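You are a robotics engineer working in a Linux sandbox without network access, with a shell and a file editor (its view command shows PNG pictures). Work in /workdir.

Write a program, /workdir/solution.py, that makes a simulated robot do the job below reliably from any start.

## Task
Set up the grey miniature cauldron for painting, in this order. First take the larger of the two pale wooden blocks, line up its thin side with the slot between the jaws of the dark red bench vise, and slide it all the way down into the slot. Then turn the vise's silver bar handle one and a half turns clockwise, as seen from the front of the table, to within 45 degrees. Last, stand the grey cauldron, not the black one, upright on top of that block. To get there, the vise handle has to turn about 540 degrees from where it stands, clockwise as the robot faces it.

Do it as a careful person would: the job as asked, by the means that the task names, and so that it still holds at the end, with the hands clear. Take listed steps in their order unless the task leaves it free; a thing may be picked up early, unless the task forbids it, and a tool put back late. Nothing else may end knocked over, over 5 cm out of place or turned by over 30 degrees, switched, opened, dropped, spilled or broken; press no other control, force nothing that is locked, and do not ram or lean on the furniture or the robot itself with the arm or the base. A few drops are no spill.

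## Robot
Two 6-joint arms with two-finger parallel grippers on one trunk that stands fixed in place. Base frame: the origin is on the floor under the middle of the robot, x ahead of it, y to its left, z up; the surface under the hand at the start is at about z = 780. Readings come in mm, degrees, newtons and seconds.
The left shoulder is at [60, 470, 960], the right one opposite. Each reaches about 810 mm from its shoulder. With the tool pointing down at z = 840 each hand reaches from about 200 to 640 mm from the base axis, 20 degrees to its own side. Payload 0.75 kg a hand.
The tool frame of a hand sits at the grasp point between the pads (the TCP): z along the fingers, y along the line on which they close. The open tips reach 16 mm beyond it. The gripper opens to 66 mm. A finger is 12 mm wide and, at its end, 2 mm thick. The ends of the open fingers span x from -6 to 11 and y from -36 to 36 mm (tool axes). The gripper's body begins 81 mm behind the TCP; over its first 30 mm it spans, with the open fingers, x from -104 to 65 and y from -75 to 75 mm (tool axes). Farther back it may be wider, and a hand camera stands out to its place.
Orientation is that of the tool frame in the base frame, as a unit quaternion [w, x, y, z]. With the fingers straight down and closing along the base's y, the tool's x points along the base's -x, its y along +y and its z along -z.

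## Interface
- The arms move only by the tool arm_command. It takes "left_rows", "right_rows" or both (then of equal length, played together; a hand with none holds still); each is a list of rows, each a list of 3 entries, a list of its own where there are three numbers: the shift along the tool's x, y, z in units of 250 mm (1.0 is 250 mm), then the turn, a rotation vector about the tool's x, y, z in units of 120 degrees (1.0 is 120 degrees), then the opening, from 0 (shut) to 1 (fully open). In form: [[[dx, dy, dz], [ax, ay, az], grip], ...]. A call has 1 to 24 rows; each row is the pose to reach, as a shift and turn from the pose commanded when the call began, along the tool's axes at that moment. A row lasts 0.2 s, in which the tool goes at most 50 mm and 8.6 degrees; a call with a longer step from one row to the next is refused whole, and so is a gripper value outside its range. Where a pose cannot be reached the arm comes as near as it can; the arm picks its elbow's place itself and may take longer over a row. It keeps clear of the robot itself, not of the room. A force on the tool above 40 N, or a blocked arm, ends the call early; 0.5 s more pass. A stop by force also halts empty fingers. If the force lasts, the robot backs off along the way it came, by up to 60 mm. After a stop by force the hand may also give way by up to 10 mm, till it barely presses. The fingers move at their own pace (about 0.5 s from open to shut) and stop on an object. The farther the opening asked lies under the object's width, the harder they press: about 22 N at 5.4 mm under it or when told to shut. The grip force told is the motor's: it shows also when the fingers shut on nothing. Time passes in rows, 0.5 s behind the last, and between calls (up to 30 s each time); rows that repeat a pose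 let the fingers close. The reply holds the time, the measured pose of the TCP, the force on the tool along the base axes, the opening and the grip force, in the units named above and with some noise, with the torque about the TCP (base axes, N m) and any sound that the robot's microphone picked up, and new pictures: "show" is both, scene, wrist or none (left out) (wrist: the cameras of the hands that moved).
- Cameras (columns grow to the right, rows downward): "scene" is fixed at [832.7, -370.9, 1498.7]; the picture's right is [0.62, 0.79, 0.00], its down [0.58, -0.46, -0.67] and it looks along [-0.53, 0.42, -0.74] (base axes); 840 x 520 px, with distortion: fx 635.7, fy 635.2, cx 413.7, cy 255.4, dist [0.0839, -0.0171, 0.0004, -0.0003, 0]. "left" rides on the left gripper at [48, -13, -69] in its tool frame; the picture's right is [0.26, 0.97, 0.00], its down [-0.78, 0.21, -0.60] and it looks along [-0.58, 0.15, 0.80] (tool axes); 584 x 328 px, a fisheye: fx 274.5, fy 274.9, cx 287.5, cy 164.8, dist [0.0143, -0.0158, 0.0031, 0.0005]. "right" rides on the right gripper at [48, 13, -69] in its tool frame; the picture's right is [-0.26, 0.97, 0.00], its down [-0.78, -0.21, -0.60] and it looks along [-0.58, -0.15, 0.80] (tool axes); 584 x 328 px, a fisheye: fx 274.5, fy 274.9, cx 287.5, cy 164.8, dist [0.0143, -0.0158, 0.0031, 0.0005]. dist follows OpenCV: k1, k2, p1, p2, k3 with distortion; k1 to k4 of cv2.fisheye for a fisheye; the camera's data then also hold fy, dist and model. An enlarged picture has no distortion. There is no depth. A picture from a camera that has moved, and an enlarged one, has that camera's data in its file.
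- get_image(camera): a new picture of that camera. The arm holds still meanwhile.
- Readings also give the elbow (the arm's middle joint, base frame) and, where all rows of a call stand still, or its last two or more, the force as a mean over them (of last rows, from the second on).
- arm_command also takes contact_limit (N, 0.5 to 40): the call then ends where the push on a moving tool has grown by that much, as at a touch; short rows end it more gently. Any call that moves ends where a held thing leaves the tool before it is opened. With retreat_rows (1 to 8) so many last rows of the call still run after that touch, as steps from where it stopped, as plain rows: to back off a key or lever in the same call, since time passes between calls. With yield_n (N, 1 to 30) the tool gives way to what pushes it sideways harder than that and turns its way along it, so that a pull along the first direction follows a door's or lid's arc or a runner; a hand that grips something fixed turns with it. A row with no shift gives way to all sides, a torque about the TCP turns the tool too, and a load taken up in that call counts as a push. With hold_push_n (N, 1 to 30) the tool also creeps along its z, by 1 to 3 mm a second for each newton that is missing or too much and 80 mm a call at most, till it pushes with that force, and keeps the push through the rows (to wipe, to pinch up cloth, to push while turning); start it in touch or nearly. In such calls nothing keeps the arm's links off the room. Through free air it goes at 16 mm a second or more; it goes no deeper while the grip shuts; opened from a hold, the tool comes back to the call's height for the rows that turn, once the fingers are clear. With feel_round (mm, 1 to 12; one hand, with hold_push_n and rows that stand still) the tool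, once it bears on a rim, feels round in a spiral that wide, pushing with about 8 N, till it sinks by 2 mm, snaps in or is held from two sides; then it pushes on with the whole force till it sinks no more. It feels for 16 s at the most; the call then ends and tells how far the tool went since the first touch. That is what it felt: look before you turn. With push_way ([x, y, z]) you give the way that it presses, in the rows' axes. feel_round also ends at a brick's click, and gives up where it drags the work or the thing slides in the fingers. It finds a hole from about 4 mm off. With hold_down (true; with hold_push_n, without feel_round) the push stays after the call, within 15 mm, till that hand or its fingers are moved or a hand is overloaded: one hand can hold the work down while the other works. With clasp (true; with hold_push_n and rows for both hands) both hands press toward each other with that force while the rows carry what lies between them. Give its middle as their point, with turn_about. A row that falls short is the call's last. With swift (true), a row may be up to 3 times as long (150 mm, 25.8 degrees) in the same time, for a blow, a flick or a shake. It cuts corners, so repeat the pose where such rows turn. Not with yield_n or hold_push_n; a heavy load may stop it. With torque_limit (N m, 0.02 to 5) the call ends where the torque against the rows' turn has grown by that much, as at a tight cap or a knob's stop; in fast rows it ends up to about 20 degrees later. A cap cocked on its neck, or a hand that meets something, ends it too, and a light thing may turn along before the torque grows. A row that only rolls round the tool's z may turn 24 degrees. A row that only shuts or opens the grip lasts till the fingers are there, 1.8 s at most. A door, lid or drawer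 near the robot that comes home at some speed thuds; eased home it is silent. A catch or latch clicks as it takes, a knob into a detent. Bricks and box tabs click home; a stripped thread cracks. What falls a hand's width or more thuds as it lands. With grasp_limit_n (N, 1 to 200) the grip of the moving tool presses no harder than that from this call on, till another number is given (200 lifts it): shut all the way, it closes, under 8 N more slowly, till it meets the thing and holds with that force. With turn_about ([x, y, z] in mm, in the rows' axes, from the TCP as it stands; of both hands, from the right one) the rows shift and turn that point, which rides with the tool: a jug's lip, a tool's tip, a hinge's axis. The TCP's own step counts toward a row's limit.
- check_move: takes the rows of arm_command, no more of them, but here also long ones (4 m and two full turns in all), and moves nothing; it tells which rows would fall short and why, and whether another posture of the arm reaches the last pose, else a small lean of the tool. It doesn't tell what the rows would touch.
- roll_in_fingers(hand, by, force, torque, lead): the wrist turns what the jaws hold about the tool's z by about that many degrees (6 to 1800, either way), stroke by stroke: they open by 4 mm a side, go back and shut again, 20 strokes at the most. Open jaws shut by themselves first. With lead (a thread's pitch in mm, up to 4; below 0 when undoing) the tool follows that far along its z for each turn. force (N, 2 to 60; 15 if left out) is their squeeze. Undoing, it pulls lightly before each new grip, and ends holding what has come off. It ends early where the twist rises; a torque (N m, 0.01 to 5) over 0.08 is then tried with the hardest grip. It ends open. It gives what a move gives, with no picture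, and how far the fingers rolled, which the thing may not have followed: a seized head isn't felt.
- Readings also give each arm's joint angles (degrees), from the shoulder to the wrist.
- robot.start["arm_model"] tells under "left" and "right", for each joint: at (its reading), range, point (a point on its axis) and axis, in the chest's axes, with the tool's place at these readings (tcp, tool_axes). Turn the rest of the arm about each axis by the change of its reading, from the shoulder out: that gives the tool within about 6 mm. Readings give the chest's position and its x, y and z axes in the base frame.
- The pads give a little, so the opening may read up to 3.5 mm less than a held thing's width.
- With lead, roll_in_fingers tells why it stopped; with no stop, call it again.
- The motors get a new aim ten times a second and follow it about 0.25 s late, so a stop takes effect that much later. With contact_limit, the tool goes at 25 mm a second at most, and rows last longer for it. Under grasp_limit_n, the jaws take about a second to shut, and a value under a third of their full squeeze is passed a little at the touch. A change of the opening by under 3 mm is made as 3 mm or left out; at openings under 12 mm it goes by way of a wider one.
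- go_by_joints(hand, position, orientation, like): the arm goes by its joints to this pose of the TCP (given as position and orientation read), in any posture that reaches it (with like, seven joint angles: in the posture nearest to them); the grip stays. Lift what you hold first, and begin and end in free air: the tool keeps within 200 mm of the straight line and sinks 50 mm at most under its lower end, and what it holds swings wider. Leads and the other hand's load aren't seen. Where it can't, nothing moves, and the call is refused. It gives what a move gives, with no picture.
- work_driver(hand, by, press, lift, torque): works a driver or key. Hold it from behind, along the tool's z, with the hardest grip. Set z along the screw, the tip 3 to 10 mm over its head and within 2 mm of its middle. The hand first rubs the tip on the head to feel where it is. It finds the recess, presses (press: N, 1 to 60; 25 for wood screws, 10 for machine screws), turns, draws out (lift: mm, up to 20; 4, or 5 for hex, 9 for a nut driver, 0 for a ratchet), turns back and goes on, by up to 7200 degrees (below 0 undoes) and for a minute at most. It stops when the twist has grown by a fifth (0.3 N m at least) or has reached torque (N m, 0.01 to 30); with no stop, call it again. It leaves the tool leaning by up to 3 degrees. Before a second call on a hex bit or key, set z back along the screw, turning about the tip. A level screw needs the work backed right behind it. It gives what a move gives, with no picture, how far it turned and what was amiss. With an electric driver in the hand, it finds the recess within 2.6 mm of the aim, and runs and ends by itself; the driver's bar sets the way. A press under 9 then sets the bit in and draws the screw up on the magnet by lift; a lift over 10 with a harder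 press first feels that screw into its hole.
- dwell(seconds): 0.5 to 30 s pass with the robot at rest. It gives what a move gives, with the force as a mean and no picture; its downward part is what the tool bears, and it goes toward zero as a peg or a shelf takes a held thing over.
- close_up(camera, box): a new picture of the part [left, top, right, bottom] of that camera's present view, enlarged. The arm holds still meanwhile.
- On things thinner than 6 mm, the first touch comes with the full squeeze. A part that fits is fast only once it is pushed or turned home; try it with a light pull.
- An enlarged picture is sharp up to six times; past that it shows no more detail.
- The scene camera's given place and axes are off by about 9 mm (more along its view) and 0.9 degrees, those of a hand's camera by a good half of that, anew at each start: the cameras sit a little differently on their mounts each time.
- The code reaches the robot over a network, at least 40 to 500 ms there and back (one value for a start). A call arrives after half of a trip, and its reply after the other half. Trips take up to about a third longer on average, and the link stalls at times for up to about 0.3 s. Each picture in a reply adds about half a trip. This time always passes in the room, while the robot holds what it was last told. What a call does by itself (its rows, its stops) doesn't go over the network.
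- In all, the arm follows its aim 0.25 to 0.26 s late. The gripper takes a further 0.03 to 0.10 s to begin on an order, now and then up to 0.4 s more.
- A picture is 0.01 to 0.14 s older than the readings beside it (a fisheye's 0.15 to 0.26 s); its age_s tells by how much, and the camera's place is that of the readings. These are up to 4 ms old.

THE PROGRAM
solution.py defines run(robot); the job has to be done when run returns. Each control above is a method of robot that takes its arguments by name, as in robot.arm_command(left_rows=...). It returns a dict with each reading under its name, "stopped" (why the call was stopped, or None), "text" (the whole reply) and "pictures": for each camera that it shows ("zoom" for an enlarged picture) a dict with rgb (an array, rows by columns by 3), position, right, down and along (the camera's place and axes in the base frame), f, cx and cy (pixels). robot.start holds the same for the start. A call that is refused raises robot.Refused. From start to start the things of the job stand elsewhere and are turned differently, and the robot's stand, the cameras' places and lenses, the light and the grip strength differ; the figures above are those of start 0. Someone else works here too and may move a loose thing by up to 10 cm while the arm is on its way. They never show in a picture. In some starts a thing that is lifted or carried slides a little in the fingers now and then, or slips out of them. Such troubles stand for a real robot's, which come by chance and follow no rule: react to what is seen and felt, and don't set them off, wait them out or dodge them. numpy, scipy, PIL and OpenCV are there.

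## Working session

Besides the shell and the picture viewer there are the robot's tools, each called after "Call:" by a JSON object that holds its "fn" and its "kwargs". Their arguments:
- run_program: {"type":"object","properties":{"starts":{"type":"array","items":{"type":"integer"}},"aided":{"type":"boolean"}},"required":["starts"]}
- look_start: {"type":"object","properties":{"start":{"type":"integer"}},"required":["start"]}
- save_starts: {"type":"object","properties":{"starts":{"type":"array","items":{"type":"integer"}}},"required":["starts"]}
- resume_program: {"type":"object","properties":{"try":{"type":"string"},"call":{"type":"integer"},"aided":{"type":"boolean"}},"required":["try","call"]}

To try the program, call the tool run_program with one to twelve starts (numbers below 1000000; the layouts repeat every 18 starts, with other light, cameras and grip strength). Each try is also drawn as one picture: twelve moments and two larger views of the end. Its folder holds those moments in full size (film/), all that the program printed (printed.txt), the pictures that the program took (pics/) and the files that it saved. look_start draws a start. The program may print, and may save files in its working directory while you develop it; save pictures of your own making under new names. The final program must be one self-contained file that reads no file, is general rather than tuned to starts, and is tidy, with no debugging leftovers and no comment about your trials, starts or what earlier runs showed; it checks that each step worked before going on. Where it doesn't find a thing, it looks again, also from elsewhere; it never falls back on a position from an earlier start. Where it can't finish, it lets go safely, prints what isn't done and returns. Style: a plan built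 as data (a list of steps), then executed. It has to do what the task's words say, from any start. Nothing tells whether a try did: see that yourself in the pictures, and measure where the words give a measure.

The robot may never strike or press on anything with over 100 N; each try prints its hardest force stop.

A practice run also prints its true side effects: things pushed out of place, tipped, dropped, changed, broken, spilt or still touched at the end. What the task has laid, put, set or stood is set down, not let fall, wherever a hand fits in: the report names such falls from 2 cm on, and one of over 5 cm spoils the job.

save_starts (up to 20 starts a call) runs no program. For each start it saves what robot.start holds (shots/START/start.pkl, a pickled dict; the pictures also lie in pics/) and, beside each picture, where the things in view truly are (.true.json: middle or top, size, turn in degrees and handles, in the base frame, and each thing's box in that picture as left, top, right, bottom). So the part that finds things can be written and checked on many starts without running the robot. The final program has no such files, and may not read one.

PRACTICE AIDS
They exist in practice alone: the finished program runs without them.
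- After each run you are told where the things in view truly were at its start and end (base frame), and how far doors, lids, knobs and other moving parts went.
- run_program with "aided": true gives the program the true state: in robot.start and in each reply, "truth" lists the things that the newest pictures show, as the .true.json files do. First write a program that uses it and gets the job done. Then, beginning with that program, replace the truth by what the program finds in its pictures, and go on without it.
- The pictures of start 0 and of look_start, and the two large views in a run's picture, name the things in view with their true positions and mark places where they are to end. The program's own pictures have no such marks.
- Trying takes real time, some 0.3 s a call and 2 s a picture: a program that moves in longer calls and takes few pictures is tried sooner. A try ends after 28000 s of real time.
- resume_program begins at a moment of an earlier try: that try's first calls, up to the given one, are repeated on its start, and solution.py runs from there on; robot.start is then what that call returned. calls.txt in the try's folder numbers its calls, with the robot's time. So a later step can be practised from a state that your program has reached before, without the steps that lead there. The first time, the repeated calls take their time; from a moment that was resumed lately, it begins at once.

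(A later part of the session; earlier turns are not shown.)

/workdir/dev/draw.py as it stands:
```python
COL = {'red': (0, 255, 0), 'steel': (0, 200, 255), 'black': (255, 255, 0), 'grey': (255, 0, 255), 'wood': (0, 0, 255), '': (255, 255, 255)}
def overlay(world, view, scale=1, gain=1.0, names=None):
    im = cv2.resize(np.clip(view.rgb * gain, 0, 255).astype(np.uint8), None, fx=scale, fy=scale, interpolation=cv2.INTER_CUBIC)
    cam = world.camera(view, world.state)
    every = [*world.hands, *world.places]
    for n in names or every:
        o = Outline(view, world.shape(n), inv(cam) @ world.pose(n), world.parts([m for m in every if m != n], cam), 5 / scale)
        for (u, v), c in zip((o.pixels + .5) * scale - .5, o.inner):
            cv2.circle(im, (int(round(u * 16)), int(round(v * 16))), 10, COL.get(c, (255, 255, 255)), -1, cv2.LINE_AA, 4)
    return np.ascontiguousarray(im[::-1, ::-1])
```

```bash
cd /workdir && cat > dev/log.sh <<'EOF'
#!/bin/bash
# compact log: log.sh RUN [from] [to]
sed -e 's/  */ /g; s/\[ /[/g; s/ \]/]/g; s/ by \[0\. 0\. 0\. 0\. 0\. 0\.\]//; s/\. / /g; s/\.\]/]/g; s/-0 /0 /g' runs/$1/printed.txt | grep -v '^ *vise .* at .*NOPE' | sed -n "${2:-1},${3:-1000}p"
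EOF
chmod +x dev/log.sh; dev/log.sh 011_start0 | grep -v "^ vise\|^ right\|^ left" | cut -c1-170 | awk '/^ pic/{printf "%s:", $2; next} {print}' | head -190
```

```text
1:2:3:4: move l 12 to [541.9 85.2 921.8] off [0.5 1.3 -2.2] q [33 34 76 28 37 -44] F [-17.4, 9.7, 0.2] gap 65.9 
 move r 3 to [332.5 -77 958.7] off [-0.3 -0.6 -0.3] q [59 23 79 -10 76 61] F [-7.6, -14.3, -1.6] gap 65.9 
5: cauldron 0.53 by [-0.7 0.1 -0.7 0 -0.2 -0.1] at [-221 -87.4 23.9] [0 0 -0.1] true [-221 -90 24] yaw 0.0 tilt 0
 cauldron 0.53 by [1.8 0.1 -0.6 0 -0.1 -0.2] at [-221.1 -87.3 24] [0 0 -0.2] true [-221 -90 24] yaw 0.0 tilt 0
 cauldron 0.13 at [-142.5 7.5 24] [0 0 0] true [-221 -90 24] yaw 0.0 tilt 0
 cauldron 0.14 at [-95 17.5 24] [0 0 0] true [-221 -90 24] yaw 0.0 tilt 0
 cauldron 0.16 at [-117.5 -140 24] [0 0 0] true [-221 -90 24] yaw 0.0 tilt 0
 cauldron 0.12 at [-105 -25 24] [0 0 0] true [-221 -90 24] yaw 0.0 tilt 0
 move r 4 to [360.6 -150.8 924.8] off [1.8 3.1 8.5] q [51 16 94 -10 65 52] F [10.4, 13.1, 1.0] gap 65.9 
6:7: cauldron 0.44 by [-2.3 -0.3 2 -0.2 0.1 3.8] at [-222.4 -87.3 24.2] [-0.1 -0.1 3.6] true [-221 -90 24] yaw 0.0 tilt 0
 spin cauldron [0 0 0] None
 cauldron 0.45 by [-0.1 0 0.1 0 0 0.1] at [-222.4 -87.2 24.2] [-0.1 -0.1 3.6] true [-221 -90 24] yaw 0.0 tilt 0
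 move r 4 to [334.7 -77.9 959.2] off [1.4 -1 -3.6] q [59 24 78 -10 76 57] F [-7.3, -14.1, -3.8] gap 65.9 
8: block 0.55 by [3 0.3 -1.1 -0.1 -0.1 -0] at [-220.1 30.4 19.7] [0 0 -0] true [-221 30 20] yaw 0.0 tilt 0
 block 0.28 at [-102.5 -90 20] [0 0 60] true [-221 30 20] yaw 0.0 tilt 0
 block 0.36 by [0.5 -1.4 0 0 0 1.2] at [-96.4 -85.5 20] [0 0 -88.8] true [-221 30 20] yaw 0.0 tilt 0
 block 0.55 by [0.5 0.3 -1.1 -0.1 -0.1 -0] at [-220.1 30.4 19.7] [0 0 -0] true [-221 30 20] yaw 0.0 tilt 0
 block 0.34 by [-2.2 -0.4 0.1 0 0 3.6] at [-98.7 -161.9 20] [0 0 48.6] true [-221 30 20] yaw 0.0 tilt 0
 block 0.28 at [-87.5 -127.5 20] [0 0 -30] true [-221 30 20] yaw 0.0 tilt 0
 move r 3 to [358.3 -34.2 920] off [-0.5 -0.4 -1.6] q [59 36 65 -10 78 58] F [-10.0, -18.1, -2.9] gap 65.9 
9:10: block 0.67 by [2.9 -0.3 -2 -0.1 -0.4 -0.1] at [-218.7 30.3 19.3] [0 -0.2 -0.1] true [-221 30 20] yaw 0.0 tilt 0
costs [inf 7.1 5 5.1 6.2 inf inf inf inf inf inf inf inf inf inf inf inf inf inf inf inf inf inf inf inf inf inf inf inf inf inf inf inf inf inf inf inf inf inf inf]
 move r 7 to [377.2 -52.4 853.8] off [-0.5 -0.1 -2.1] q [69 35 96 -67 51 108] F [1.2, 3.5, 4.6] gap 65.9 
11: block 0.67 by [0.3 0.7 0.5 0.1 0 -0.6] at [-218.7 31 19.4] [0 -0.3 -0.7] true [-221 30 20] yaw 0.0 tilt 0
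 move r 5 to [405.7 -52.2 834.6] off [-0.3 0.9 0] q [66 40 91 -68 51 108] F [-5.9, -13.2, 4.7] gap 65.9 
12: block 0.63 by [-0.2 0.5 0.3 0.1 0 -0] at [-219 30.9 19.5] [0 -0.3 -0.6] true [-221 30 20] yaw 0.0 tilt 0
 move r 4 to [414.6 -52.1 826.8] off [0 -0.7 0.1] q [65 41 90 -69 51 108] F [-6.6, -12.1, 5.9] gap 65.9 
 grip r 0 -> 38.9 22.1 F [-3.8, -7.5, 4.1]
 move r 3 to [415.7 -52 847] off [0.8 0 -0.1] q [65 39 90 -69 52 105] F [-0.1, -2.3, -8.8] gap 38.9 
13: block 0.86 by [0.7 0 0.4 0.1 0.2 -0.3] at [-218 31.1 40] [-0.1 -0.5 -0.7] true [-220 30 40] yaw 0.0 tilt 1
 move r 19 to [632.9 -83.4 901.8] off [-0.7 -0.6 -2.4] q [43 55 45 -46 51 59] F [3.3, 3.6, 5.5] gap 38.9 
14: block 0.68 by [0.1 0 0.1 0 0 0.1] at [0.8 -0.8 97.1] [-0.3 0.2 -0.4] true [-1 -1 97] yaw 0.0 tilt 0
15: block 0.45 by [-0.7 -0.6 0 0.3 -0.2 0.5] at [-0.3 -0.8 96.5] [-0.1 0.3 0.1] true [-1 -1 96] yaw 0.0 tilt 0
 move r 3 to [633.9 -83.3 889.5] off [-0.1 -0.2 -1.3] q [43 57 45 -46 50 59] F [-19.7, -17.2, 2.8] gap 38.9 
 move r 1 to [633.9 -83.3 889.5] off [-0.1 0.6 -0.4] q [43 56 45 -47 50 60] F [20.8, 20.0, -4.0] gap 38.9 
16: block 0.59 by [0.5 0.1 -5.4 0.4 -2.3 -0] at [1.9 1.1 81.3] [0.3 -2.5 0.2] true [1 1 82] yaw 0.0 tilt 3
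17: block 0.34 by [-0.3 -0.3 0.1 0.2 -0.1 0.4] at [1.6 0.9 81.3] [0.4 -2.6 0.6] true [1 1 82] yaw 0.0 tilt 3
 move r 9 to [634.7 -83.1 855.1] off [-0.8 -0.3 3.2] q [43 60 43 -46 50 60] F [-20.6, -17.8, 5.1] gap 38.9 
18: block 0.35 by [0.4 0 -0.3 0 0 -0] at [1.3 -0.2 49.8] [0.1 -0.4 -0.1] true [0 0 50] yaw 0.0 tilt 1
19: block 0.26 at [1.5 -0.5 49.1] [-0.1 -0.4 -0] true [0 0 50] yaw 0.0 tilt 1
 grip r 51.9 -> 52.1 0.0 F [-21.1, -20.4, 2.4]
 move r 7 to [597.6 -82.9 888.3] off [-0.7 0.4 -1.4] q [46 50 57 -49 49 65] F [16.5, 15.9, -5.1] gap 52.1 
 grip r 66 -> 65.9 0.0 F [13.6, 12.3, -5.3]
20: block 0.53 by [-2.5 0.3 -0.8 0.1 0 -0.1] at [-0.9 -0.2 49.5] [0.1 0 -0] true [1 0 50] yaw 0.0 tilt 0
21: block 0.49 by [1.3 0 -0.1 -0.5 0 -0.4] at [0.3 -0.3 49.4] [-0.3 0 -0.5] true [1 0 50] yaw 0.0 tilt 0
 move r 6 to [468.2 -84.8 863.5] off [1.5 0.7 4] q [55 36 86 -53 47 84] F [11.2, 15.1, -4.6] gap 65.9 
22: spin handle [0 0 0] None
 handle 0.60 by [0.2 0 -0.3 -0.1 -0.1 0] at [-123 0 44] [-0.1 0 0] true 0.0
 move r 2 to [483.3 -96.7 880] off [0.3 1.4 1.7] q [55 34 90 -68 46 96] F [9.3, 15.6, -5.4] gap 0.0 
 move r 1 to [483.3 -96.7 880] off [0.1 -0.5 1.1] q [55 34 91 -68 45 97] F [7.2, 13.7, -5.2] gap 0.0 
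 move r 16 to [510.6 -106.5 821.3] off [-0.9 2 0.7] q [48 42 80 -44 42 71] F [-3.8, -3.8, 4.3] gap 0.0 
 move r 4 to [490.3 -106.6 849.7] off [-0.3 -1.2 -2] q [50 37 84 -42 44 72] F [12.5, 13.1, -6.6] gap 0.0 
 move r 4 to [467.5 -83.9 862.6] off [-0.8 -1.1 -1.2] q [55 36 86 -53 46 84] F [2.3, 3.1, 3.9] gap 65.6 
23: spin handle [51 0 -0] None
 handle 0.62 by [0.2 -0.1 -0.2 0.1 0 0] at [-123 0 44] [51.1 0 0] true 51.4
bar 90 push 60 turned 51
 move r 3 to [480.2 -55.9 852.1] off [-0.2 -0.7 -1.8] q [59 43 84 -79 50 108] F [-7.3, -12.6, 4.9] gap 0.0 
 move r 20 to [510.8 -104.7 849.6] off [-2.3 4.2 1.4] q [51 39 86 -60 41 87] F [-3.7, -0.7, -6.7] gap 0.0 
 move r 4 to [485.9 -104.8 874.2] off [0.7 0.1 1.4] q [53 33 90 -60 44 87] F [10.5, 12.0, -6.6] gap 0.0 
 move r 2 to [467.7 -83.6 862.6] off [-0.5 -0.3 -0.3] q [55 36 86 -53 47 84] F [-8.3, -13.4, 2.2] gap 65.6 
24: spin handle [159 0 -0] None
 handle 0.72 by [0.4 0 -0.1 -0.2 0 0] at [-122.8 0 44] [158.8 0 0] true 159.1
bar -39 push 125 turned 159
 move r 3 to [481.7 -86.9 882] off [0.3 1.1 2.4] q [57 35 91 -76 47 105] F [2.1, 1.7, 4.4] gap 0.0 
 move r 1 to [481.7 -86.9 882] off [-0.2 0.1 -0.1] q [57 36 91 -76 48 104] F [1.1, -0.6, 3.3] gap 0.0 
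 move r 17 to [511.1 -106.2 821.4] off [-1.2 0.4 1.8] q [48 42 80 -44 42 72] F [-10.7, -10.3, 6.6] gap 0.0 
 move r 4 to [490.7 -106.3 849.8] off [0.3 -1.2 -1.6] q [50 37 84 -43 44 72] F [12.6, 12.2, -7.1] gap 0.0 
 move r 4 to [467.9 -83.5 862.8] off [1.1 0 -0.3] q [55 36 86 -53 47 83] F [1.9, 2.8, 5.8] gap 65.6 
25: spin handle [45 0 -0] None
 handle 0.59 by [0.1 -0.1 0.1 0.5 0 0] at [-123 0 44] [45.5 0 0] true 225.7
bar 69 push 81 turned 226
 move r 3 to [480.7 -56.4 850] off [0 -1.2 -1.9] q [59 44 84 -79 50 109] F [-8.0, -13.3, 4.6] gap 0.0 
 move r 1 to [480.7 -56.4 850] off [-0.1 0.9 0.5] q [59 44 84 -80 50 109] F [-5.5, -11.6, 4.5] gap 0.0 
 move r 21 to [511.1 -103.2 852.1] off [-3.3 4.3 1.2] q [51 38 86 -63 41 90] F [-2.7, 2.7, -6.2] gap 0.0 
 move r 4 to [485.7 -103.3 876.2] off [-0.1 -1.6 0.4] q [53 33 90 -61 44 89] F [11.1, 12.1, -7.8] gap 0.0 
 move r 2 to [468 -83.7 862.9] off [-0.5 -0.9 -0] q [55 36 86 -53 46 83] F [-8.0, -14.2, 1.6] gap 65.9 
26: spin handle [147 0 0] None
 handle 0.63 by [0.5 -0.1 -0.3 0.4 0 0] at [-122.7 0.1 44.1] [147.4 0 0] true 327.6
bar -44 push 125 turned 328
 move r 3 to [480.9 -81.5 881.8] off [0.1 0 -0.3] q [58 37 90 -79 49 107] F [0.8, -1.4, 4.6] gap 0.0 
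 move r 17 to [511.4 -106.2 821.8] off [-0.6 0 1.8] q [48 42 80 -44 43 72] F [-5.5, -7.1, 4.5] gap 0.0 
 move r 4 to [491 -106.2 850.2] off [-0.9 -0.3 -0.6] q [50 37 84 -43 45 72] F [11.9, 12.0, -6.2] gap 0.0 
 move r 2 to [468.2 -83.5 863.2] off [0.4 -0.6 1.2] q [55 36 86 -53 46 84] F [11.8, 14.7, -6.3] gap 65.9 
27: spin handle [45 0 -0] None
 handle 0.50 by [0.2 -0.2 0.2 -1.1 0 0] at [-122.9 -0.1 44] [43.9 0 0] true 404.1
bar 57 push 93 turned 404
 move r 2 to [488.6 -109.1 867.9] off [-0.8 0 -0.1] q [51 34 88 -51 44 80] F [10.5, 14.6, -5.2] gap 0.0 
 move r 12 to [511.5 -106.6 821.7] off [0.4 0.6 0.2] q [48 42 80 -43 43 71] F [-10.7, -11.8, 5.2] gap 0.0 
 move r 4 to [491.1 -106.6 850.1] off [-1.3 0.8 -1.6] q [50 37 83 -42 45 71] F [12.9, 13.2, -6.1] gap 0.0 
 move r 2 to [468.3 -83.9 863.1] off [0.1 0.8 -0.7] q [55 36 86 -53 47 84] F [10.5, 15.6, -5.8] gap 65.9 
28: spin handle [51 0 0] None
 handle 0.62 by [0.1 0 0 -1.1 0 0] at [-122.9 0 44] [49.9 0 0] true 410.1
bar 134 push 16 turned 410
 move r 3 to [481.1 -56.5 852.1] off [0.3 1.3 2] q [59 43 84 -79 50 108] F [-4.7, -9.5, 5.1] gap 0.0 
 move r 1 to [481.1 -56.5 852.1] off [-0.2 -0.4 -0.7] q [59 44 84 -79 50 108] F [2.1, 2.1, 3.9] gap 0.0 
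 move r 20 to [511.5 -104.8 850.7] off [-2.7 3.4 0.7] q [51 39 85 -61 42 88] F [-2.7, 2.5, -6.7] gap 0.0 
 move r 4 to [486.5 -104.9 875.1] off [0.2 -1.2 -0.5] q [53 34 90 -59 44 87] F [10.7, 12.5, -6.5] gap 0.0 
 move r 2 to [468.3 -83.9 863.1] off [-0.7 -0.4 -0.7] q [55 36 86 -53 47 84] F [-8.8, -14.1, 2.3] gap 65.6 
29: spin handle [153 0 0] None
 handle 0.33 by [0.3 0 -0.2 2.1 0 0] at [-122.8 0 44.1] [155.1 0 0] true 513.6
bar -40 push 125 turned 515
 move r 3 to [481.8 -85.5 882.2] off [0.9 0.2 0.6] q [57 36 91 -77 48 105] F [2.5, 1.5, 4.1] gap 0.0 
 move r 12 to [511.5 -105.9 848.7] off [-1.4 2.9 1.8] q [50 39 85 -59 41 85] F [-1.5, 1.3, -5.2] gap 0.0 
 move r 4 to [487 -106 873.6] off [-0.3 -0.6 -0.6] q [52 34 89 -57 44 86] F [11.8, 13.1, -6.5] gap 0.0 
 move r 2 to [468.3 -83.7 863.2] off [-0.7 -0.9 -0.5] q [55 36 86 -52 46 83] F [-9.1, -14.3, 2.9] gap 65.6 
30: spin handle [159 0 0] None
 handle 0.56 by [0.6 0 -0.5 0.1 0 0] at [-122.6 0 44.1] [159.1 0 0] true 519.1
bar 65 push 25 turned 519
 move r 3 to [482.3 -87.4 882.5] off [-0.2 0.2 0.2] q [57 36 91 -75 48 104] F [2.7, 0.8, 5.2] gap 0.0 
 move r 12 to [511.7 -105.8 848.9] off [-0.4 2.9 2.8] q [50 39 85 -58 42 85] F [2.0, 5.2, -5.7] gap 0.0 
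 move r 4 to [487.1 -105.8 873.9] off [0.2 -0.1 -1.1] q [52 34 89 -58 44 85] F [11.2, 12.7, -7.7] gap 0.0 
 move r 2 to [468.4 -83.5 863.4] off [-0.4 0.3 -0.9] q [55 36 86 -53 46 84] F [-7.9, -14.5, 1.5] gap 65.9 
31: spin handle [159 0 -0] None
 handle 0.55 by [0.6 0 -0.5 0.6 0 0] at [-122.6 0.1 44.1] [159.5 0 -0] true 519.7
bar 69 push 21 turned 520
 move r 3 to [482.5 -87.6 882.8] off [0.6 -0.1 1.1] q [57 35 90 -75 48 103] F [2.4, 1.9, 4.0] gap 0.0 
 move r 12 to [511.9 -105.7 849.3] off [-1.3 1.8 1.3] q [50 39 85 -59 42 86] F [-2.2, -1.0, -5.6] gap 0.0 
 move r 4 to [487.3 -105.8 874.2] off [-0.7 -1 -0.9] q [52 34 89 -58 44 85] F [10.3, 11.0, -7.2] gap 0.0 
 move r 2 to [468.5 -83.5 863.7] off [-0.1 -0.7 0.3] q [55 36 86 -52 47 83] F [-8.9, -13.7, 2.3] gap 65.9 
32: spin handle [162 0 -0] None
 handle 0.56 by [0.5 0 -0.4 -0.5 0 0] at [-122.7 0 44.1] [161.5 0 -0] true 521.7
bar 70 push 20 turned 522
 move r 3 to [482.8 -88.5 882.9] off [0.5 0.3 0.7] q [56 35 91 -75 47 103] F [9.7, 12.6, -5.8] gap 0.0 
 move r 12 to [511.9 -105.7 849.4] off [-1.1 1.7 0.8] q [50 39 85 -58 42 85] F [-2.8, -0.8, -5.9] gap 0.0 
 move r 4 to [487.3 -105.7 874.4] off [0.1 0.2 -1.6] q [52 34 89 -57 44 85] F [11.4, 12.3, -6.5] gap 0.0 
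 move r 2 to [468.6 -83.4 863.9] off [-0.1 -0.7 -0.9] q [55 36 86 -52 46 83] F [-8.9, -14.4, 2.6] gap 65.6 
33: spin handle [162 0 -0] None
 handle 0.58 by [0.3 0 -0.2 0.9 0 0] at [-122.8 0 44.1] [162.9 0 -0] true 523.2
bar 71 push 18 turned 523
 move r 3 to [483 -89.2 882.9] off [0.2 0 -0.1] q [56 35 91 -74 47 102] F [9.9, 12.9, -6.4] gap 0.0 
 move r 11 to [512 -105.7 849.5] off [-0.7 2.4 -0.2] q [50 39 85 -58 42 85] F [-2.0, -0.4, -6.5] gap 0.0 
 move r 4 to [487.4 -105.7 874.4] off [-1.3 -0.5 -1.8] q [53 34 89 -57 44 86] F [11.4, 13.2, -5.9] gap 0.0 
 move r 2 to [468.6 -83.3 863.9] off [-1.1 0.5 -0.4] q [55 36 85 -52 47 83] F [-8.7, -14.6, 2.3] gap 65.9 
34: spin handle [165 0 0] None
 handle 0.55 by [0.4 0 -0.3 -0.3 0 0] at [-122.7 0 44.1] [164.7 0 -0] true 524.9
bar 73 push 17 turned 525
 move r 8 to [332.9 -144.4 964.8] off [0.7 0.3 3.3] q [54 12 93 -9 71 51] F [8.1, 13.2, -1.9] gap 65.9 
35: cauldron 0.58 by [-0.5 1.3 -0.4 0 0 3.5] at [-223.8 -89.3 23.9] [0 0 3.5] true [-221 -90 24] yaw 0.0 tilt 0
 cauldron 0.58 by [-0.5 -1.2 -0.4 0 0 3.5] at [-223.8 -89.2 23.9] [0 0 3.5] true [-221 -90 24] yaw 0.0 tilt 0
 cauldron 0.11 at [-138.1 -5.5 24] [0 0 0] true [-221 -90 24] yaw 0.0 tilt 0
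 cauldron 0.14 at [-98.1 9.5 24] [0 0 0] true [-221 -90 24] yaw 0.0 tilt 0
 cauldron 0.21 at [-125.6 12 24] [0 0 0] true [-221 -90 24] yaw 0.0 tilt 0
 move r 2 to [356.2 -154.1 925.7] off [0.4 -1 -0.9] q [51 16 96 -10 65 50] F [0.7, 1.6, 5.6] gap 65.9 
36:37: cauldron 0.47 by [0.1 0.2 0.6 0 0 0.9] at [-223.5 -88.9 24.1] [0 -0.1 4.4] true [-221 -90 24] yaw 0.0 tilt 0
 spin cauldron [0 0 0] None
 cauldron 0.47 by [0 0 0.1 0 0 0.1] at [-223.5 -88.9 24.1] [0 -0.1 4.5] true [-221 -90 24] yaw 0.0 tilt 0
costs [inf inf inf inf inf inf inf inf inf inf inf inf 8.2 inf 5.5 inf 2.9 inf 2.2 inf 5.6 5.8 4 2.6 inf inf 2.1 inf 1.3 inf 2.4 inf inf inf inf 1.7]
 move r 32 to [402.9 -203 867.4] off [-0.3 -1.1 -0.8] q [18 21 120 77 50 -134] F [3.9, 0.9, 5.3] gap 65.9 
38: cauldron 0.43 by [2.3 -2.8 -2.1 -0.3 -0.5 0.2] at [-221.8 -90.8 23.6] [-0.1 -0.2 4.4] true [-221 -90 24] yaw 0.0 tilt 0
 move r 5 to [407.1 -180.4 843.3] off [0.5 0 -0.3] q [21 26 117 82 47 -137] F [-9.7, -5.6, 4.6] gap 65.9 
39: cauldron 0.41 by [0.8 2.3 -0.5 0.2 -0.1 -0.2] at [-221.6 -89.1 23.4] [-0.1 -0.2 4.3] true [-221 -90 24] yaw 0.0 tilt 0
 move r 4 to [408.7 -168.5 835.8] off [0.6 -0.2 -0.5] q [23 28 116 83 46 -137] F [-8.0, -5.9, 5.2] gap 65.9 
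 grip r 0 -> 48.6 21.8 F [-4.9, -2.6, 2.9]
 move r 3 to [410.5 -168 855.2] off [-1 0.7 0.9] q [23 24 116 80 46 -133] F [1.4, 0.7, -9.4] gap 48.6 
40: cauldron 0.43 by [1.6 1.1 -0.2 0.7 0.4 -0.2] at [-220.4 -87.5 44] [0.4 0.1 4.2] true [-220 -89 45] yaw 0.0 tilt 0
 spin cauldron [0 0 -124] None
 cauldron 0.44 by [-0.1 0 0 0 0 1] at [-220.4 -87.5 44] [0.2 0.5 -118.8] true [-220 -89 45] yaw 0.0 tilt 0
 move r 29 to [636 -83.8 919] off [-1.8 -1.5 -5.5] q [38 46 60 -28 30 28] F [-15.9, -12.9, 2.0] gap 47.8 
 move r 1 to [636 -83.8 919] off [1 1.4 2.1] q [38 46 59 -28 30 27] F [-6.5, -5.2, -5.1] gap 47.8 
41: cauldron 0.44 by [1.7 0.7 -0.1 0.2 -1 -0.3] at [3 0.6 115.7] [1.5 0.1 179.4] true [2 1 116] yaw -57.0 tilt 2
 block None at [0.3 -0.3 49.4] [-0.3 -0.1 -0.5] true [1 0 50] yaw 0.0 tilt 0
42: block 0.51 by [0.2 0 0 -0.1 0 0] at [0.4 -0.4 49.4] [-0.4 -0.1 -0.5] true [1 0 50] yaw 0.0 tilt 0
 cauldron 0.35 by [-0.8 2.1 0.4 0.4 0 -0.1] at [3.8 -1.5 116.1] [1.4 0.7 179.2] true [3 0 117] yaw -58.0 tilt 2
 move r 5 to [636.8 -81.5 903.6] off [-0.1 -0.6 -2.9] q [38 47 61 -32 26 31] F [3.3, 2.7, 5.1] gap 47.8 
 move r 1 to [636.7 -81.5 903.6] off [0.3 0.7 -1.3] q [38 47 60 -32 26 32] F [-4.0, -4.2, -6.2] gap 47.8 
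 move r 1 to [636.7 -81.5 903.6] off [-0.5 -0.5 -3.1] q [38 47 61 -33 26 33] F [18.8, 14.4, -3.1] gap 47.8 
 move r 1 to [636.7 -81.4 903.6] off [-2 0.7 -4.1] q [38 47 61 -32 26 31] F [5.6, 6.1, -5.7] gap 47.8 
 move r 1 to [636.7 -81.5 903.6] off [0.6 -0.9 -2] q [38 47 61 -33 26 33] F [3.0, 3.4, -7.0] gap 47.8 
43: cauldron 0.46 by [0.9 0.3 -0.2 0.3 -1.3 -0.1] at [3.4 -1.3 96.4] [1.7 1.5 179.2] true [2 1 96] yaw -56.0 tilt 2
 block 0.21 at [0.5 -0.3 49.4] [-0.4 -0.1 -0.5] true [1 0 50] yaw 0.0 tilt 0
44: block 0.39 by [0 0 -0.1 0 0 -0] at [0.5 -0.4 49.3] [-0.4 -0.1 -0.5] true [1 0 50] yaw 0.0 tilt 0
 cauldron 0.31 by [0.2 0.2 0 0 -0.1 -0] at [2.1 0.3 95.9] [2.6 0.1 178.9] true [2 1 97] yaw -56.0 tilt 2
 move r 1 to [638.5 -82.6 898.5] off [0.2 -0.6 3.3] q [38 47 62 -37 25 35] F [4.6, 3.6, 4.5] gap 47.8 
45: cauldron 0.48 by [0.2 -0.1 0.4 0.2 -0.8 0.1] at [3.7 -0.8 95.2] [1.7 1.1 179.3] true [3 0 95] yaw -55.0 tilt 1
 block 0.00 at [0.5 -0.3 49.3] [-0.4 -0.1 -0.5] true [1 0 50] yaw 0.0 tilt 0
46: block 0.40 by [0 0 0 0 0 -0] at [0.5 -0.3 49.3] [-0.4 0 -0.5] true [1 0 50] yaw 0.0 tilt 0
 cauldron 0.29 at [3.6 -0.7 95.1] [1.8 0.9 179.2] true [3 0 95] yaw -55.0 tilt 1
 grip r 60.8 -> 60.8 0.2 F [1.1, 0.3, 4.5]
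 move r 7 to [601.6 -97.9 930.8] off [0.8 -1.1 1.7] q [39 37 75 -43 23 41] F [16.7, 13.5, -4.1] gap 60.8 
 grip r 66 -> 65.6 0.0 F [8.8, 6.7, -5.7]
47: block None at [0.5 -0.3 49.3] [-0.4 0 -0.5] true [1 0 50] yaw 0.0 tilt 0
 cauldron 0.53 by [0.5 0.2 -2.5 -0.1 -0.1 -0.1] at [3.7 -0.6 93.3] [1.6 0.6 179.2] true [3 0 94] yaw -55.0 tilt 0
48: block 0.49 by [0 0 0 0 0 0] at [0.5 -0.4 49.3] [-0.4 0 -0.5] true [1 0 50] yaw 0.0 tilt 0
 cauldron 0.33 by [0.5 0.4 -0.5 0.4 0 -0] at [3.3 -1 92.8] [1.5 1.3 179.2] true [3 0 94] yaw -55.0 tilt 0
END 224.5 cpu 31.9
```

```bash
cd /workdir; ls; wc -l src/*.py dev/*.py; cat build.sh; cat src/00_geom.py src/10_shapes.py
```

```text
build.sh
dev
pics
runs
shots
solution.py
src
start0
    94 src/00_geom.py
   122 src/10_shapes.py
   177 src/20_vision.py
   156 src/30_arm.py
   135 src/40_world.py
   134 src/50_moves.py
   237 src/60_job.py
    34 dev/ba.py
    52 dev/base.py
    13 dev/c1.py
    10 dev/draw.py
    23 dev/e1.py
    20 dev/e2.py
    21 dev/e3.py
    35 dev/e4.py
    28 dev/e5.py
   102 dev/fit.py
    22 dev/h1.py
    20 dev/h2.py
    78 dev/hook.py
    37 dev/kin.py
     7 dev/lib.py
     6 dev/lib2.py
    41 dev/models.py
    15 dev/mont.py
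    15 dev/plot.py
    25 dev/s1.py
    10 dev/s2.py
    15 dev/s3.py
     8 dev/s4.py
    34 dev/s5.py
    24 dev/s6.py
    12 dev/s7.py
    16 dev/s8.py
     8 dev/show.py
     8 dev/t1.py
     8 dev/t2.py
    13 dev/t3.py
    29 dev/t4.py
    48 dev/t5.py
    23 dev/t6.py
    20 dev/t7.py
    62 dev/t8.py
    13 dev/t9.py
   113 dev/vis.py
  2123 total
#!/bin/bash
# usage: build.sh [dev]
cd /workdir
if [ "$1" = dev ]; then cat src/[0-8]*.py dev/draw.py $2 dev/hook.py > solution.py; else cat src/[0-8]*.py > solution.py; fi
python3 -c "compile(open('solution.py').read(),'solution.py','exec')" && wc -l solution.py
import copy
import itertools
import math

import cv2
import numpy as np
from scipy.spatial import ConvexHull
from scipy.spatial.transform import Rotation


# ---------------------------------------------------------------- poses (4 x 4; mm and degrees)

X, Y, Z = np.eye(3)


def pose(place=(0, 0, 0), turn=(0, 0, 0)):
    T = np.eye(4)
    T[:3, :3] = cv2.Rodrigues(np.radians(np.asarray(turn, float)))[0]
    T[:3, 3] = place
    return T


def frame(place, axes):
    T = pose(place)
    T[:3, :3] = Rotation.from_matrix(np.array(axes, float).T).as_matrix()
    return T


def inv(T):
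    U = np.eye(4)
    U[:3, :3] = T[:3, :3].T
    U[:3, 3] = -T[:3, :3].T @ T[:3, 3]
    return U


def apply(T, points):
    return np.asarray(points, float) @ T[:3, :3].T + T[:3, 3]


def turn_of(T):
    return np.degrees(Rotation.from_matrix(T[:3, :3]).as_rotvec())


def yaw_of(T):
    return math.degrees(math.atan2(T[1, 0] - T[0, 1], T[0, 0] + T[1, 1]))


def tilt_of(T):
    return math.degrees(math.acos(np.clip(T[2, 2], -1, 1)))


def change(A, B):
    """The shift and turn that lead from pose A to pose B, in the axes of A."""
    D = inv(A) @ B
    return np.r_[D[:3, 3], turn_of(D)]


def nudged(T, by):
    """T shifted, and turned about its own origin, in the outer axes."""
    U = pose(turn=by[3:]) @ T
    U[:3, 3] = T[:3, 3] + by[:3]
    return U


def blend(A, B, share):
    by = change(A, B) * share
    return A @ pose(by[:3], by[3:])


def raised(T, height):
    return pose((0, 0, height)) @ T


def aimed(place, lean=0.0, heading=0.0):
    """Tool pose: fingers down, leaned forward by `lean`, then swung to `heading` about the vertical."""
    return pose(place, (0, 0, heading)) @ pose(turn=(0, 180 - lean, 0))


def wrap(angle, period=360.0):
    return (angle + period / 2) % period - period / 2


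def unit(v):
    return v / np.maximum(np.linalg.norm(v, axis=-1, keepdims=True), 1e-9)


def grid(*spans):
    return np.array(list(itertools.product(*spans)), float)


def sigmoid(x):
    return 1 / (1 + np.exp(-np.clip(x, -30, 30)))


# ---------------------------------------------------------------- shapes of the things

BALL = unit(np.array([d for d in grid(*[(-1, 0, 1)] * 3) if d.any()]))


class Part:
    """A convex body of one material: the hull of `points`, grown by `rounding`."""

    def __init__(self, points, material, rounding=0.0, creases=(), rough=False):
        self.points = np.asarray(points, float)
        self.material, self.rounding, self.creases, self.rough = material, rounding, creases, rough
        grown = (self.points[:, None] + rounding * BALL).reshape(-1, 3) if rounding else self.points
        self.planes = np.unique(ConvexHull(grown).equations.round(4), axis=0)
        self.middle = self.points.mean(0)
        self.radius = np.linalg.norm(self.points - self.middle, axis=1).max() + rounding

    def moved(self, T):
        part = copy.copy(self)
        part.points, part.middle, part.planes = apply(T, self.points), apply(T, self.middle), self.planes @ inv(T)
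        return part

    def distance(self, points):
        return (points @ self.planes[:, :3].T + self.planes[:, 3]).max(-1)

    def entry(self, rays):
        """How far from the origin each ray enters the body; infinite where it misses."""
        found = np.full(len(rays), np.inf)
        near = self.middle @ self.middle - (rays @ self.middle) ** 2 < self.radius ** 2
        slope = rays[near] @ self.planes[:, :3].T
        at = -self.planes[:, 3] / np.where(np.abs(slope) < 1e-9, 1e-9, slope)
        first = np.where(slope < 0, at, -np.inf).max(1)
        last = np.where(slope >= 0, at, np.inf).min(1)
        found[near] = np.where((first < last) & (first > 0), first, np.inf)
        return found

    def edges(self, spacing):
        """Outline and creases as seen from the origin: rows of point, tangent, outward normal, is-a-crease."""
        ahead = unit(self.middle)
        side = unit(np.cross(ahead, np.eye(3)[np.argmin(np.abs(ahead))]))
        depth = self.points @ ahead
        if self.rough or depth.min() < 1:
            return np.zeros((0, 10))
        flat = self.points @ np.column_stack([side, np.cross(ahead, side)]) / depth[:, None]
        ring = cv2.convexHull((flat * 1000).astype(np.float32), returnPoints=False).ravel()
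        pairs = list(zip(ring, np.roll(ring, -1)))
        known = {frozenset(pair) for pair in pairs}
        pairs = np.array(pairs + [pair for pair in self.creases if frozenset(pair) not in known])
        a, b = self.points[pairs[:, 0]], self.points[pairs[:, 1]]
        ends = np.cumsum(np.linalg.norm(unit(a) - unit(b), axis=1))
        at = np.arange(spacing / 2, ends[-1], spacing)
        k = np.searchsorted(ends, at)
        share = 1 - (ends[k] - at) / np.diff(ends, prepend=0)[k]
        normal = unit(np.cross(b, a))[k]
        points = a[k] + (b - a)[k] * share[:, None] + self.rounding * normal
        return np.column_stack([points, unit(b - a)[k], normal, k >= len(ring)])


def moved(parts, T):
    return [part.moved(T) for part in parts]


def box(x, y, z, material, rounding=0.0, **more):
    return Part(grid(*[(min(s) + rounding, max(s) - rounding) for s in (x, y, z)]), material, rounding, **more)


def lathe(profile, material, axis=2, middle=(0, 0, 0), rounding=0.0, sides=12):
    """A round body from pairs of radius and height along the given axis."""
    a = np.linspace(0, 2 * np.pi, sides, endpoint=False)
    rings = [np.column_stack([r * np.cos(a), r * np.sin(a), np.full(sides, h)]) for r, h in profile]
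    return Part(np.roll(np.vstack(rings), axis + 1, axis=1) + middle, material, rounding)


def gripper(gap):
    """The two fingers at this opening and the gripper's body, in the tool frame."""
    wedge = np.array([(-1.8, -.1, 15.6), (8.2, -.1, 15.6), (-1.8, 1.2, 15.6), (8.2, 1.2, 15.6),
                      (-20.4, 5, -37.7), (18, 4.5, -37.7), (-18, 20, -37.7), (19.6, 22.6, -37.7)])
    knuckle = np.vstack([grid((-28, 31), (6, 31), (-60, -48)), grid((-19, 19), (4, 22), (-35,))])
    fingers = [Part((points + (0, gap / 2, 0)) * (1, side, 1), 'black', rough=points is knuckle)
               for side in (-1, 1) for points in (wedge, knuckle)]
    return fingers + [box((-104, 65), (-75, 75), (-111, -81), 'black', rough=True)]


FINGERTIP = np.array([3.2, 0, 15.6])

# The vise's frame lies on the table under the middle of the slot; x points from the handle to the fixed jaw.
SLOT_WIDTH, SLOT_FLOOR, JAW_TOP = 32.2, 30.0, 61.6
HUB = np.array([-123.0, 0, 44.0])
JAW_TRAVEL = 3.0 / 360
ARCH = [(11.9 * math.cos(a), 44 + 11.9 * math.sin(a)) for a in np.radians(np.linspace(20, 160, 9))]
VISE = [box((-45.7, 48.5), (-49.6, 49.6), (0, 7.6), 'red', 1.9),
        box((13.3, 44.1), (-31.5, 31.5), (4, 33), 'red', 2),
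        box((18.7, 43.2), (-31, 31), (28, 61), 'red', 1.2),
        box((16.1, 18.7), (-31.8, 31.8), (33.7, JAW_TOP), 'steel'),
        box((-75.7, 20), (-23.7, 23.7), (8, SLOT_FLOOR), 'red', 2),
        Part([(x, y, z) for x in (-74.8, -62.1) for y, z in ARCH + [(-17.6, 29), (17.6, 29)]], 'red', 1),
        lathe([(5.2, -114), (5.2, -28)], 'steel', 0, HUB * (0, 0, 1)),
        lathe([(7.9, -130.9), (7.9, -113.2)], 'steel', 0, HUB * (0, 0, 1), sides=16),
        *[box((-58.8, 15), (side * 23.2, side * 25.8), (24.6, 30), 'steel') for side in (-1, 1)],
        *[lathe([(4.7, 7), (4.7, 11.3)], 'steel', 2, at) for at in grid((-34.1, 36.8), (-39, 39), (0,))]]
JAW = [box((-34.3, -18.7), (-31.3, 31.3), (30, 60.8), 'red', 1.5),
       box((-39.1, -19.2), (-32.1, 32.1), (20, 34), 'red', 2),
       box((-18.7, -16.1), (-31.8, 31.8), (33.7, JAW_TOP), 'steel')]
HANDLE = [lathe([(3, -30.5), (3, 30.5)], 'steel', 1),
          *[lathe([(5.1, side * 30.3), (5.1, side * 37.7)], 'black', 1) for side in (-1, 1)]]

# The block's thin side is along its x. The cauldron's lugs are along its y and one foot is on its x.
BLOCK_HALF = np.array([12.5, 20, 20])
BLOCK = [box(*zip(-BLOCK_HALF, BLOCK_HALF), 'wood',
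             creases=[(i, i | bit) for i in range(8) for bit in (1, 2, 4) if not i & bit])]
POT_HALF, RIM_HEIGHT, RIM_WIDTH = 24.0, 22.4, 53.0
FOOT_RADIUS = 15.6
POT_MARKS = [*[box((-2.5, 2.5), (side * 21, side * 30.8), (14.1, 21.2), 'grey', 1.2) for side in (-1, 1)],
             *[lathe([(1.8, -POT_HALF), (3.8, -15)], 'grey', 2, apply(pose(turn=(0, 0, a)), (FOOT_RADIUS, 0, 0)))
               for a in (0, 120, 240)]]
POT = [lathe([(13.4, -18.1), (20.8, -15), (23.1, -12), (26.1, -8), (28, -4), (29, 0), (29.2, 4), (28.4, 8),
              (26.8, 12), (24.2, 16)], 'grey', sides=32),
       lathe([(22.6, 14), (22.6, 21)], 'grey', sides=24),
       lathe([(24.9, RIM_HEIGHT)], 'grey', rounding=1.6, sides=32),
       lathe([(19.6, POT_HALF), (19.6, POT_HALF + .2)], 'hollow', sides=32), *POT_MARKS]
SHAPES = {'vise': VISE, 'jaw': JAW, 'handle': HANDLE, 'block': BLOCK, 'cauldron': POT}
```

```bash
cd /workdir; cat src/20_vision.py
```

```text
# ---------------------------------------------------------------- matching shapes to pictures

class View:
    """One picture. `mount` is its camera's given pose on `carrier`, the hand that bears it."""

    def __init__(self, picture, carrier, carrier_pose, balance=1.0):
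        self.data, self.carrier, self.focal = picture, carrier, picture['f']
        self.rgb = (picture['rgb'] * balance).astype(np.float32)
        self.soft = cv2.GaussianBlur(self.rgb, (0, 0), self.focal / 275)
        self.mount = inv(carrier_pose) @ frame(picture['position'], [picture[k] for k in ('right', 'down', 'along')])
        self.fisheye = picture.get('model') == 'fisheye'

    def pixels(self, points):
        k = self.data.get('dist', np.zeros(4))
        if self.fisheye:
            off = np.maximum(np.hypot(points[..., 0], points[..., 1]), 1e-9)
            angle = np.arctan2(off, points[..., 2])
            xy = points[..., :2] * (angle * np.polyval([*k[::-1], 1], angle ** 2) / off)[..., None]
        else:
            xy = points[..., :2] / np.maximum(points[..., 2:], 1e-3)
            xy = xy * np.polyval([k[1], k[0], 1], np.minimum((xy * xy).sum(-1, keepdims=True), 2))
        return xy * [self.focal, self.data.get('fy', self.focal)] + [self.data['cx'], self.data['cy']]

    def colours(self, pixels, soft=False):
        return cv2.remap(self.soft if soft else self.rgb, pixels.astype(np.float32), None, cv2.INTER_LINEAR,
                         borderMode=cv2.BORDER_REPLICATE)

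    def shows(self, pixels, margin=4):
        height, width = self.rgb.shape[:2]
        u, v = np.abs(pixels[..., 0] - width / 2), np.abs(pixels[..., 1] - height / 2)
        inside = (u < width / 2 - margin) & (v < height / 2 - margin)
        return inside & (np.hypot(u, v) < .49 * width) if self.fisheye else inside


def white_balance(view, carrier_pose):
    """The gains that give the bare table top in front of a hand its usual colour."""
    bare = grid(np.arange(340, 481, 10), carrier_pose[1, 3] + np.arange(-100, 101, 10), (TABLE,))
    at = view.pixels(apply(inv(carrier_pose @ view.mount), bare))[None]
    return np.array([178, 142, 100]) / np.maximum(np.median(view.colours(at)[view.shows(at)], axis=0), 20)


def looks_like(material, colours):
    """How well pixel colours suit a material, from 0 to 1."""
    r, g, b = np.moveaxis(colours, -1, 0)
    red = sigmoid((np.minimum(r - g, r - 2 * g + b) / (r + g + 12) - .09) / .025)
    warmth = (r - b) / (r + b + 12)
    if material == 'red':
        return red
    if material == 'black':
        return sigmoid((80 - np.maximum(r, b)) / 10) * (1 - .7 * red)
    if material == 'grey':
        return .25 + .75 * sigmoid((.2 - warmth) / .03)
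    if material == 'wood':
        return sigmoid((warmth - .06) / .03) * sigmoid((r - 65) / 8) * (1 - .7 * red)
    return 1 - .7 * red


class Outline:
    """The edges that a shape at pose T (in the camera's frame) would show, with `others` standing around it."""

    def __init__(self, view, parts, T, others=(), spacing=4.0, most=None):
        self.view = view
        parts = moved(parts, T)
        each = [part.edges(spacing / view.focal) for part in parts]
        edges = np.column_stack([np.vstack(each), np.repeat(np.arange(len(each)), [len(e) for e in each])])
        whole = len(edges)
        edges = edges[view.shows(view.pixels(edges[:, :3]))]
        points, normals, crease, owner = edges[:, :3], edges[:, 6:9], edges[:, 9] > 0, edges[:, 10]
        far = np.linalg.norm(points, axis=1)
        aside = normals * np.maximum(far * 1.5 / view.focal, .4)[:, None]
        rays = unit(np.vstack([points - aside, points + aside, points]))
        everything = parts + list(others)
        hits = np.array([part.entry(rays) for part in everything]).reshape(len(everything), 3, len(points))
        depth = hits.min(0)
        first = np.where(np.isinf(depth), -1, hits.argmin(0))
        inner, outer = np.array([part.material for part in everything] + [''])[first[:2]]
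        free = (depth[2] > far - .6) | ((first[2] == owner) & ~crease)
        bordering = (first[0] == owner) & (inner != outer) & ((depth[1] > far - 2) | (first[1] < len(parts)))
        keep = np.flatnonzero(free & (crease | bordering))
        self.share = len(keep) / max(whole, 1)
        if most and len(keep) > most:
            keep = keep[np.linspace(0, len(keep) - 1, most).astype(int)]
        self.points, self.inner, self.outer = points[keep], inner[keep], outer[keep]
        self.pixels = view.pixels(self.points)
        self.along = unit(view.pixels(self.points + .05 * edges[keep, 3:6]) - self.pixels)
        self.across = self.along[:, ::-1] * (1, -1)
        outward = view.pixels(self.points + .05 * normals[keep]) - self.pixels
        self.across *= np.sign((outward * self.across).sum(1))[:, None]

    def __len__(self):
        return len(self.points)

    def evidence(self, inside, outside, near_inside, near_outside):
        """From 0 to 1: a sharp change of colour, with the right materials on its two sides."""
        contrast = ((near_inside - near_outside) ** 2).sum(-1) / ((near_inside + near_outside).sum(-1) / 760 + .05)
        score = contrast / (contrast + 16 ** 2)
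        for a, b in set(zip(self.inner, self.outer)):
            k = (self.inner == a) & (self.outer == b)
            score[k] *= looks_like(a, inside[k])
            if b:
                score[k] *= looks_like(b, outside[k])
            elif a in ('red', 'black'):
                score[k] *= 1 - .85 * looks_like(a, outside[k])
        return score

    def sweep(self, shifts):
        """How well the outline fits at each of these shifts (camera axes)."""
        at = self.view.pixels(self.points[:, None] + shifts)
        step = self.across[:, None] * self.view.focal / 110
        inside, outside = self.view.colours(at - step, True), self.view.colours(at + step, True)
        return (self.evidence(inside, outside, inside, outside) * self.view.shows(at)).mean(0)

    def crossings(self, reach):
        """The picture's edges up to `reach` pixels across the outline: their offsets and their evidence."""
        steps = np.arange(-reach - 3.5, reach + 3.51, .5)
        at = self.pixels[:, None] + steps[:, None] * self.across[:, None]
        c = sum(self.view.colours(at + k * self.along[:, None]) for k in (-1.5, 0, 1.5)) / 3
        slope = np.linalg.norm(c[:, 4:-8] - c[:, 8:-4], axis=-1)
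        before, here, after = slope[:, :-2], slope[:, 1:-1], slope[:, 2:]
        offsets = steps[7:-7] + np.clip((before - after) / np.minimum(before - 2 * here + after, -1e-6), -1, 1) / 4
        score = self.evidence(c[:, 2:-12], c[:, 12:-2], c[:, 5:-9], c[:, 9:-5])
        return offsets, score * (here >= before) * (here > after) * self.view.shows(at[:, 7:-7], 2)


FEWEST_EDGES = 15


def refine(view, parts, prior, cov, T, others, reaches):
    """Pull pose T onto the picture's edges, under a Gaussian prior. Returns the quality, pose and covariance."""
    weight = np.linalg.inv(cov)
    for reach in reaches:
        outline = Outline(view, parts, T, others, 4 * max(1, view.focal / 600))
        if len(outline) < FEWEST_EDGES:
            return 0.0, T, cov
        scale = view.focal / np.median(np.linalg.norm(outline.points, axis=1))
        reach = max(3, reach * scale)
        offsets, score = outline.crossings(reach)
        tried = [apply(T @ pose(d[:3], d[3:]) @ inv(T), outline.points) for d in np.eye(6) * .01]
        slopes = ((view.pixels(np.array(tried)) - outline.pixels) * outline.across).sum(-1).T / .01
        by, away = np.zeros(6), change(prior, T)
        for width in np.geomspace(reach / 2, max(.9, reach / 4), 8):
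            gain = score / (1 + ((offsets - (slopes @ by)[:, None]) / width) ** 2) ** 2
            wanted = offsets[np.arange(len(outline)), gain.argmax(1)]
            pull = slopes.T * gain.max(1) / (2 * max(width, .4 * scale)) ** 2
            certainty = pull @ slopes + weight
            by = np.linalg.solve(certainty, pull @ wanted - weight @ away)
        T = T @ pose(by[:3], by[3:])
    return gain.max(1).mean(), T, np.linalg.inv(certainty)


def locate(view, parts, prior, cov, others):
    """Match a shape that is about at `prior`: try shifts across the line of sight, then refine the best."""
    outline = Outline(view, parts, prior, others, most=100)
    if len(outline) < FEWEST_EDGES:
        return None
    middle = outline.points.mean(0)
    lever = np.radians(np.cross(np.eye(3), apply(inv(prior), middle))).T
    flat = np.linalg.svd(middle[None])[2][1:]
    effect = flat @ prior[:3, :3] @ np.hstack([np.eye(3), lever])
    spread = effect @ cov @ effect.T + .3 * np.eye(2)
    step = np.linalg.norm(middle) / 180
    count = min(25, int(3.5 * math.sqrt(np.linalg.eigvalsh(spread)[-1]) / step))
    shifts = grid(*[np.arange(-count, count + 1) * step] * 2)
    oddness = (shifts @ np.linalg.inv(spread) * shifts).sum(1)
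    scores = outline.sweep(shifts @ flat) * (1 - .012 * oddness)
    fits = []
    for _ in range(2):
        best = shifts[scores.argmax()]
        by = cov @ effect.T @ np.linalg.solve(spread, best)
        fits.append(refine(view, parts, prior, cov, prior @ pose(by[:3], by[3:]), others, (5, 3, 2, 1.2)))
        rest = np.where(np.linalg.norm(shifts - best, axis=1) > 3, scores, 0)
        if rest.max() < .7 * scores.max():
            break
        scores = rest
    return max(fits, key=lambda fit: fit[0])
```

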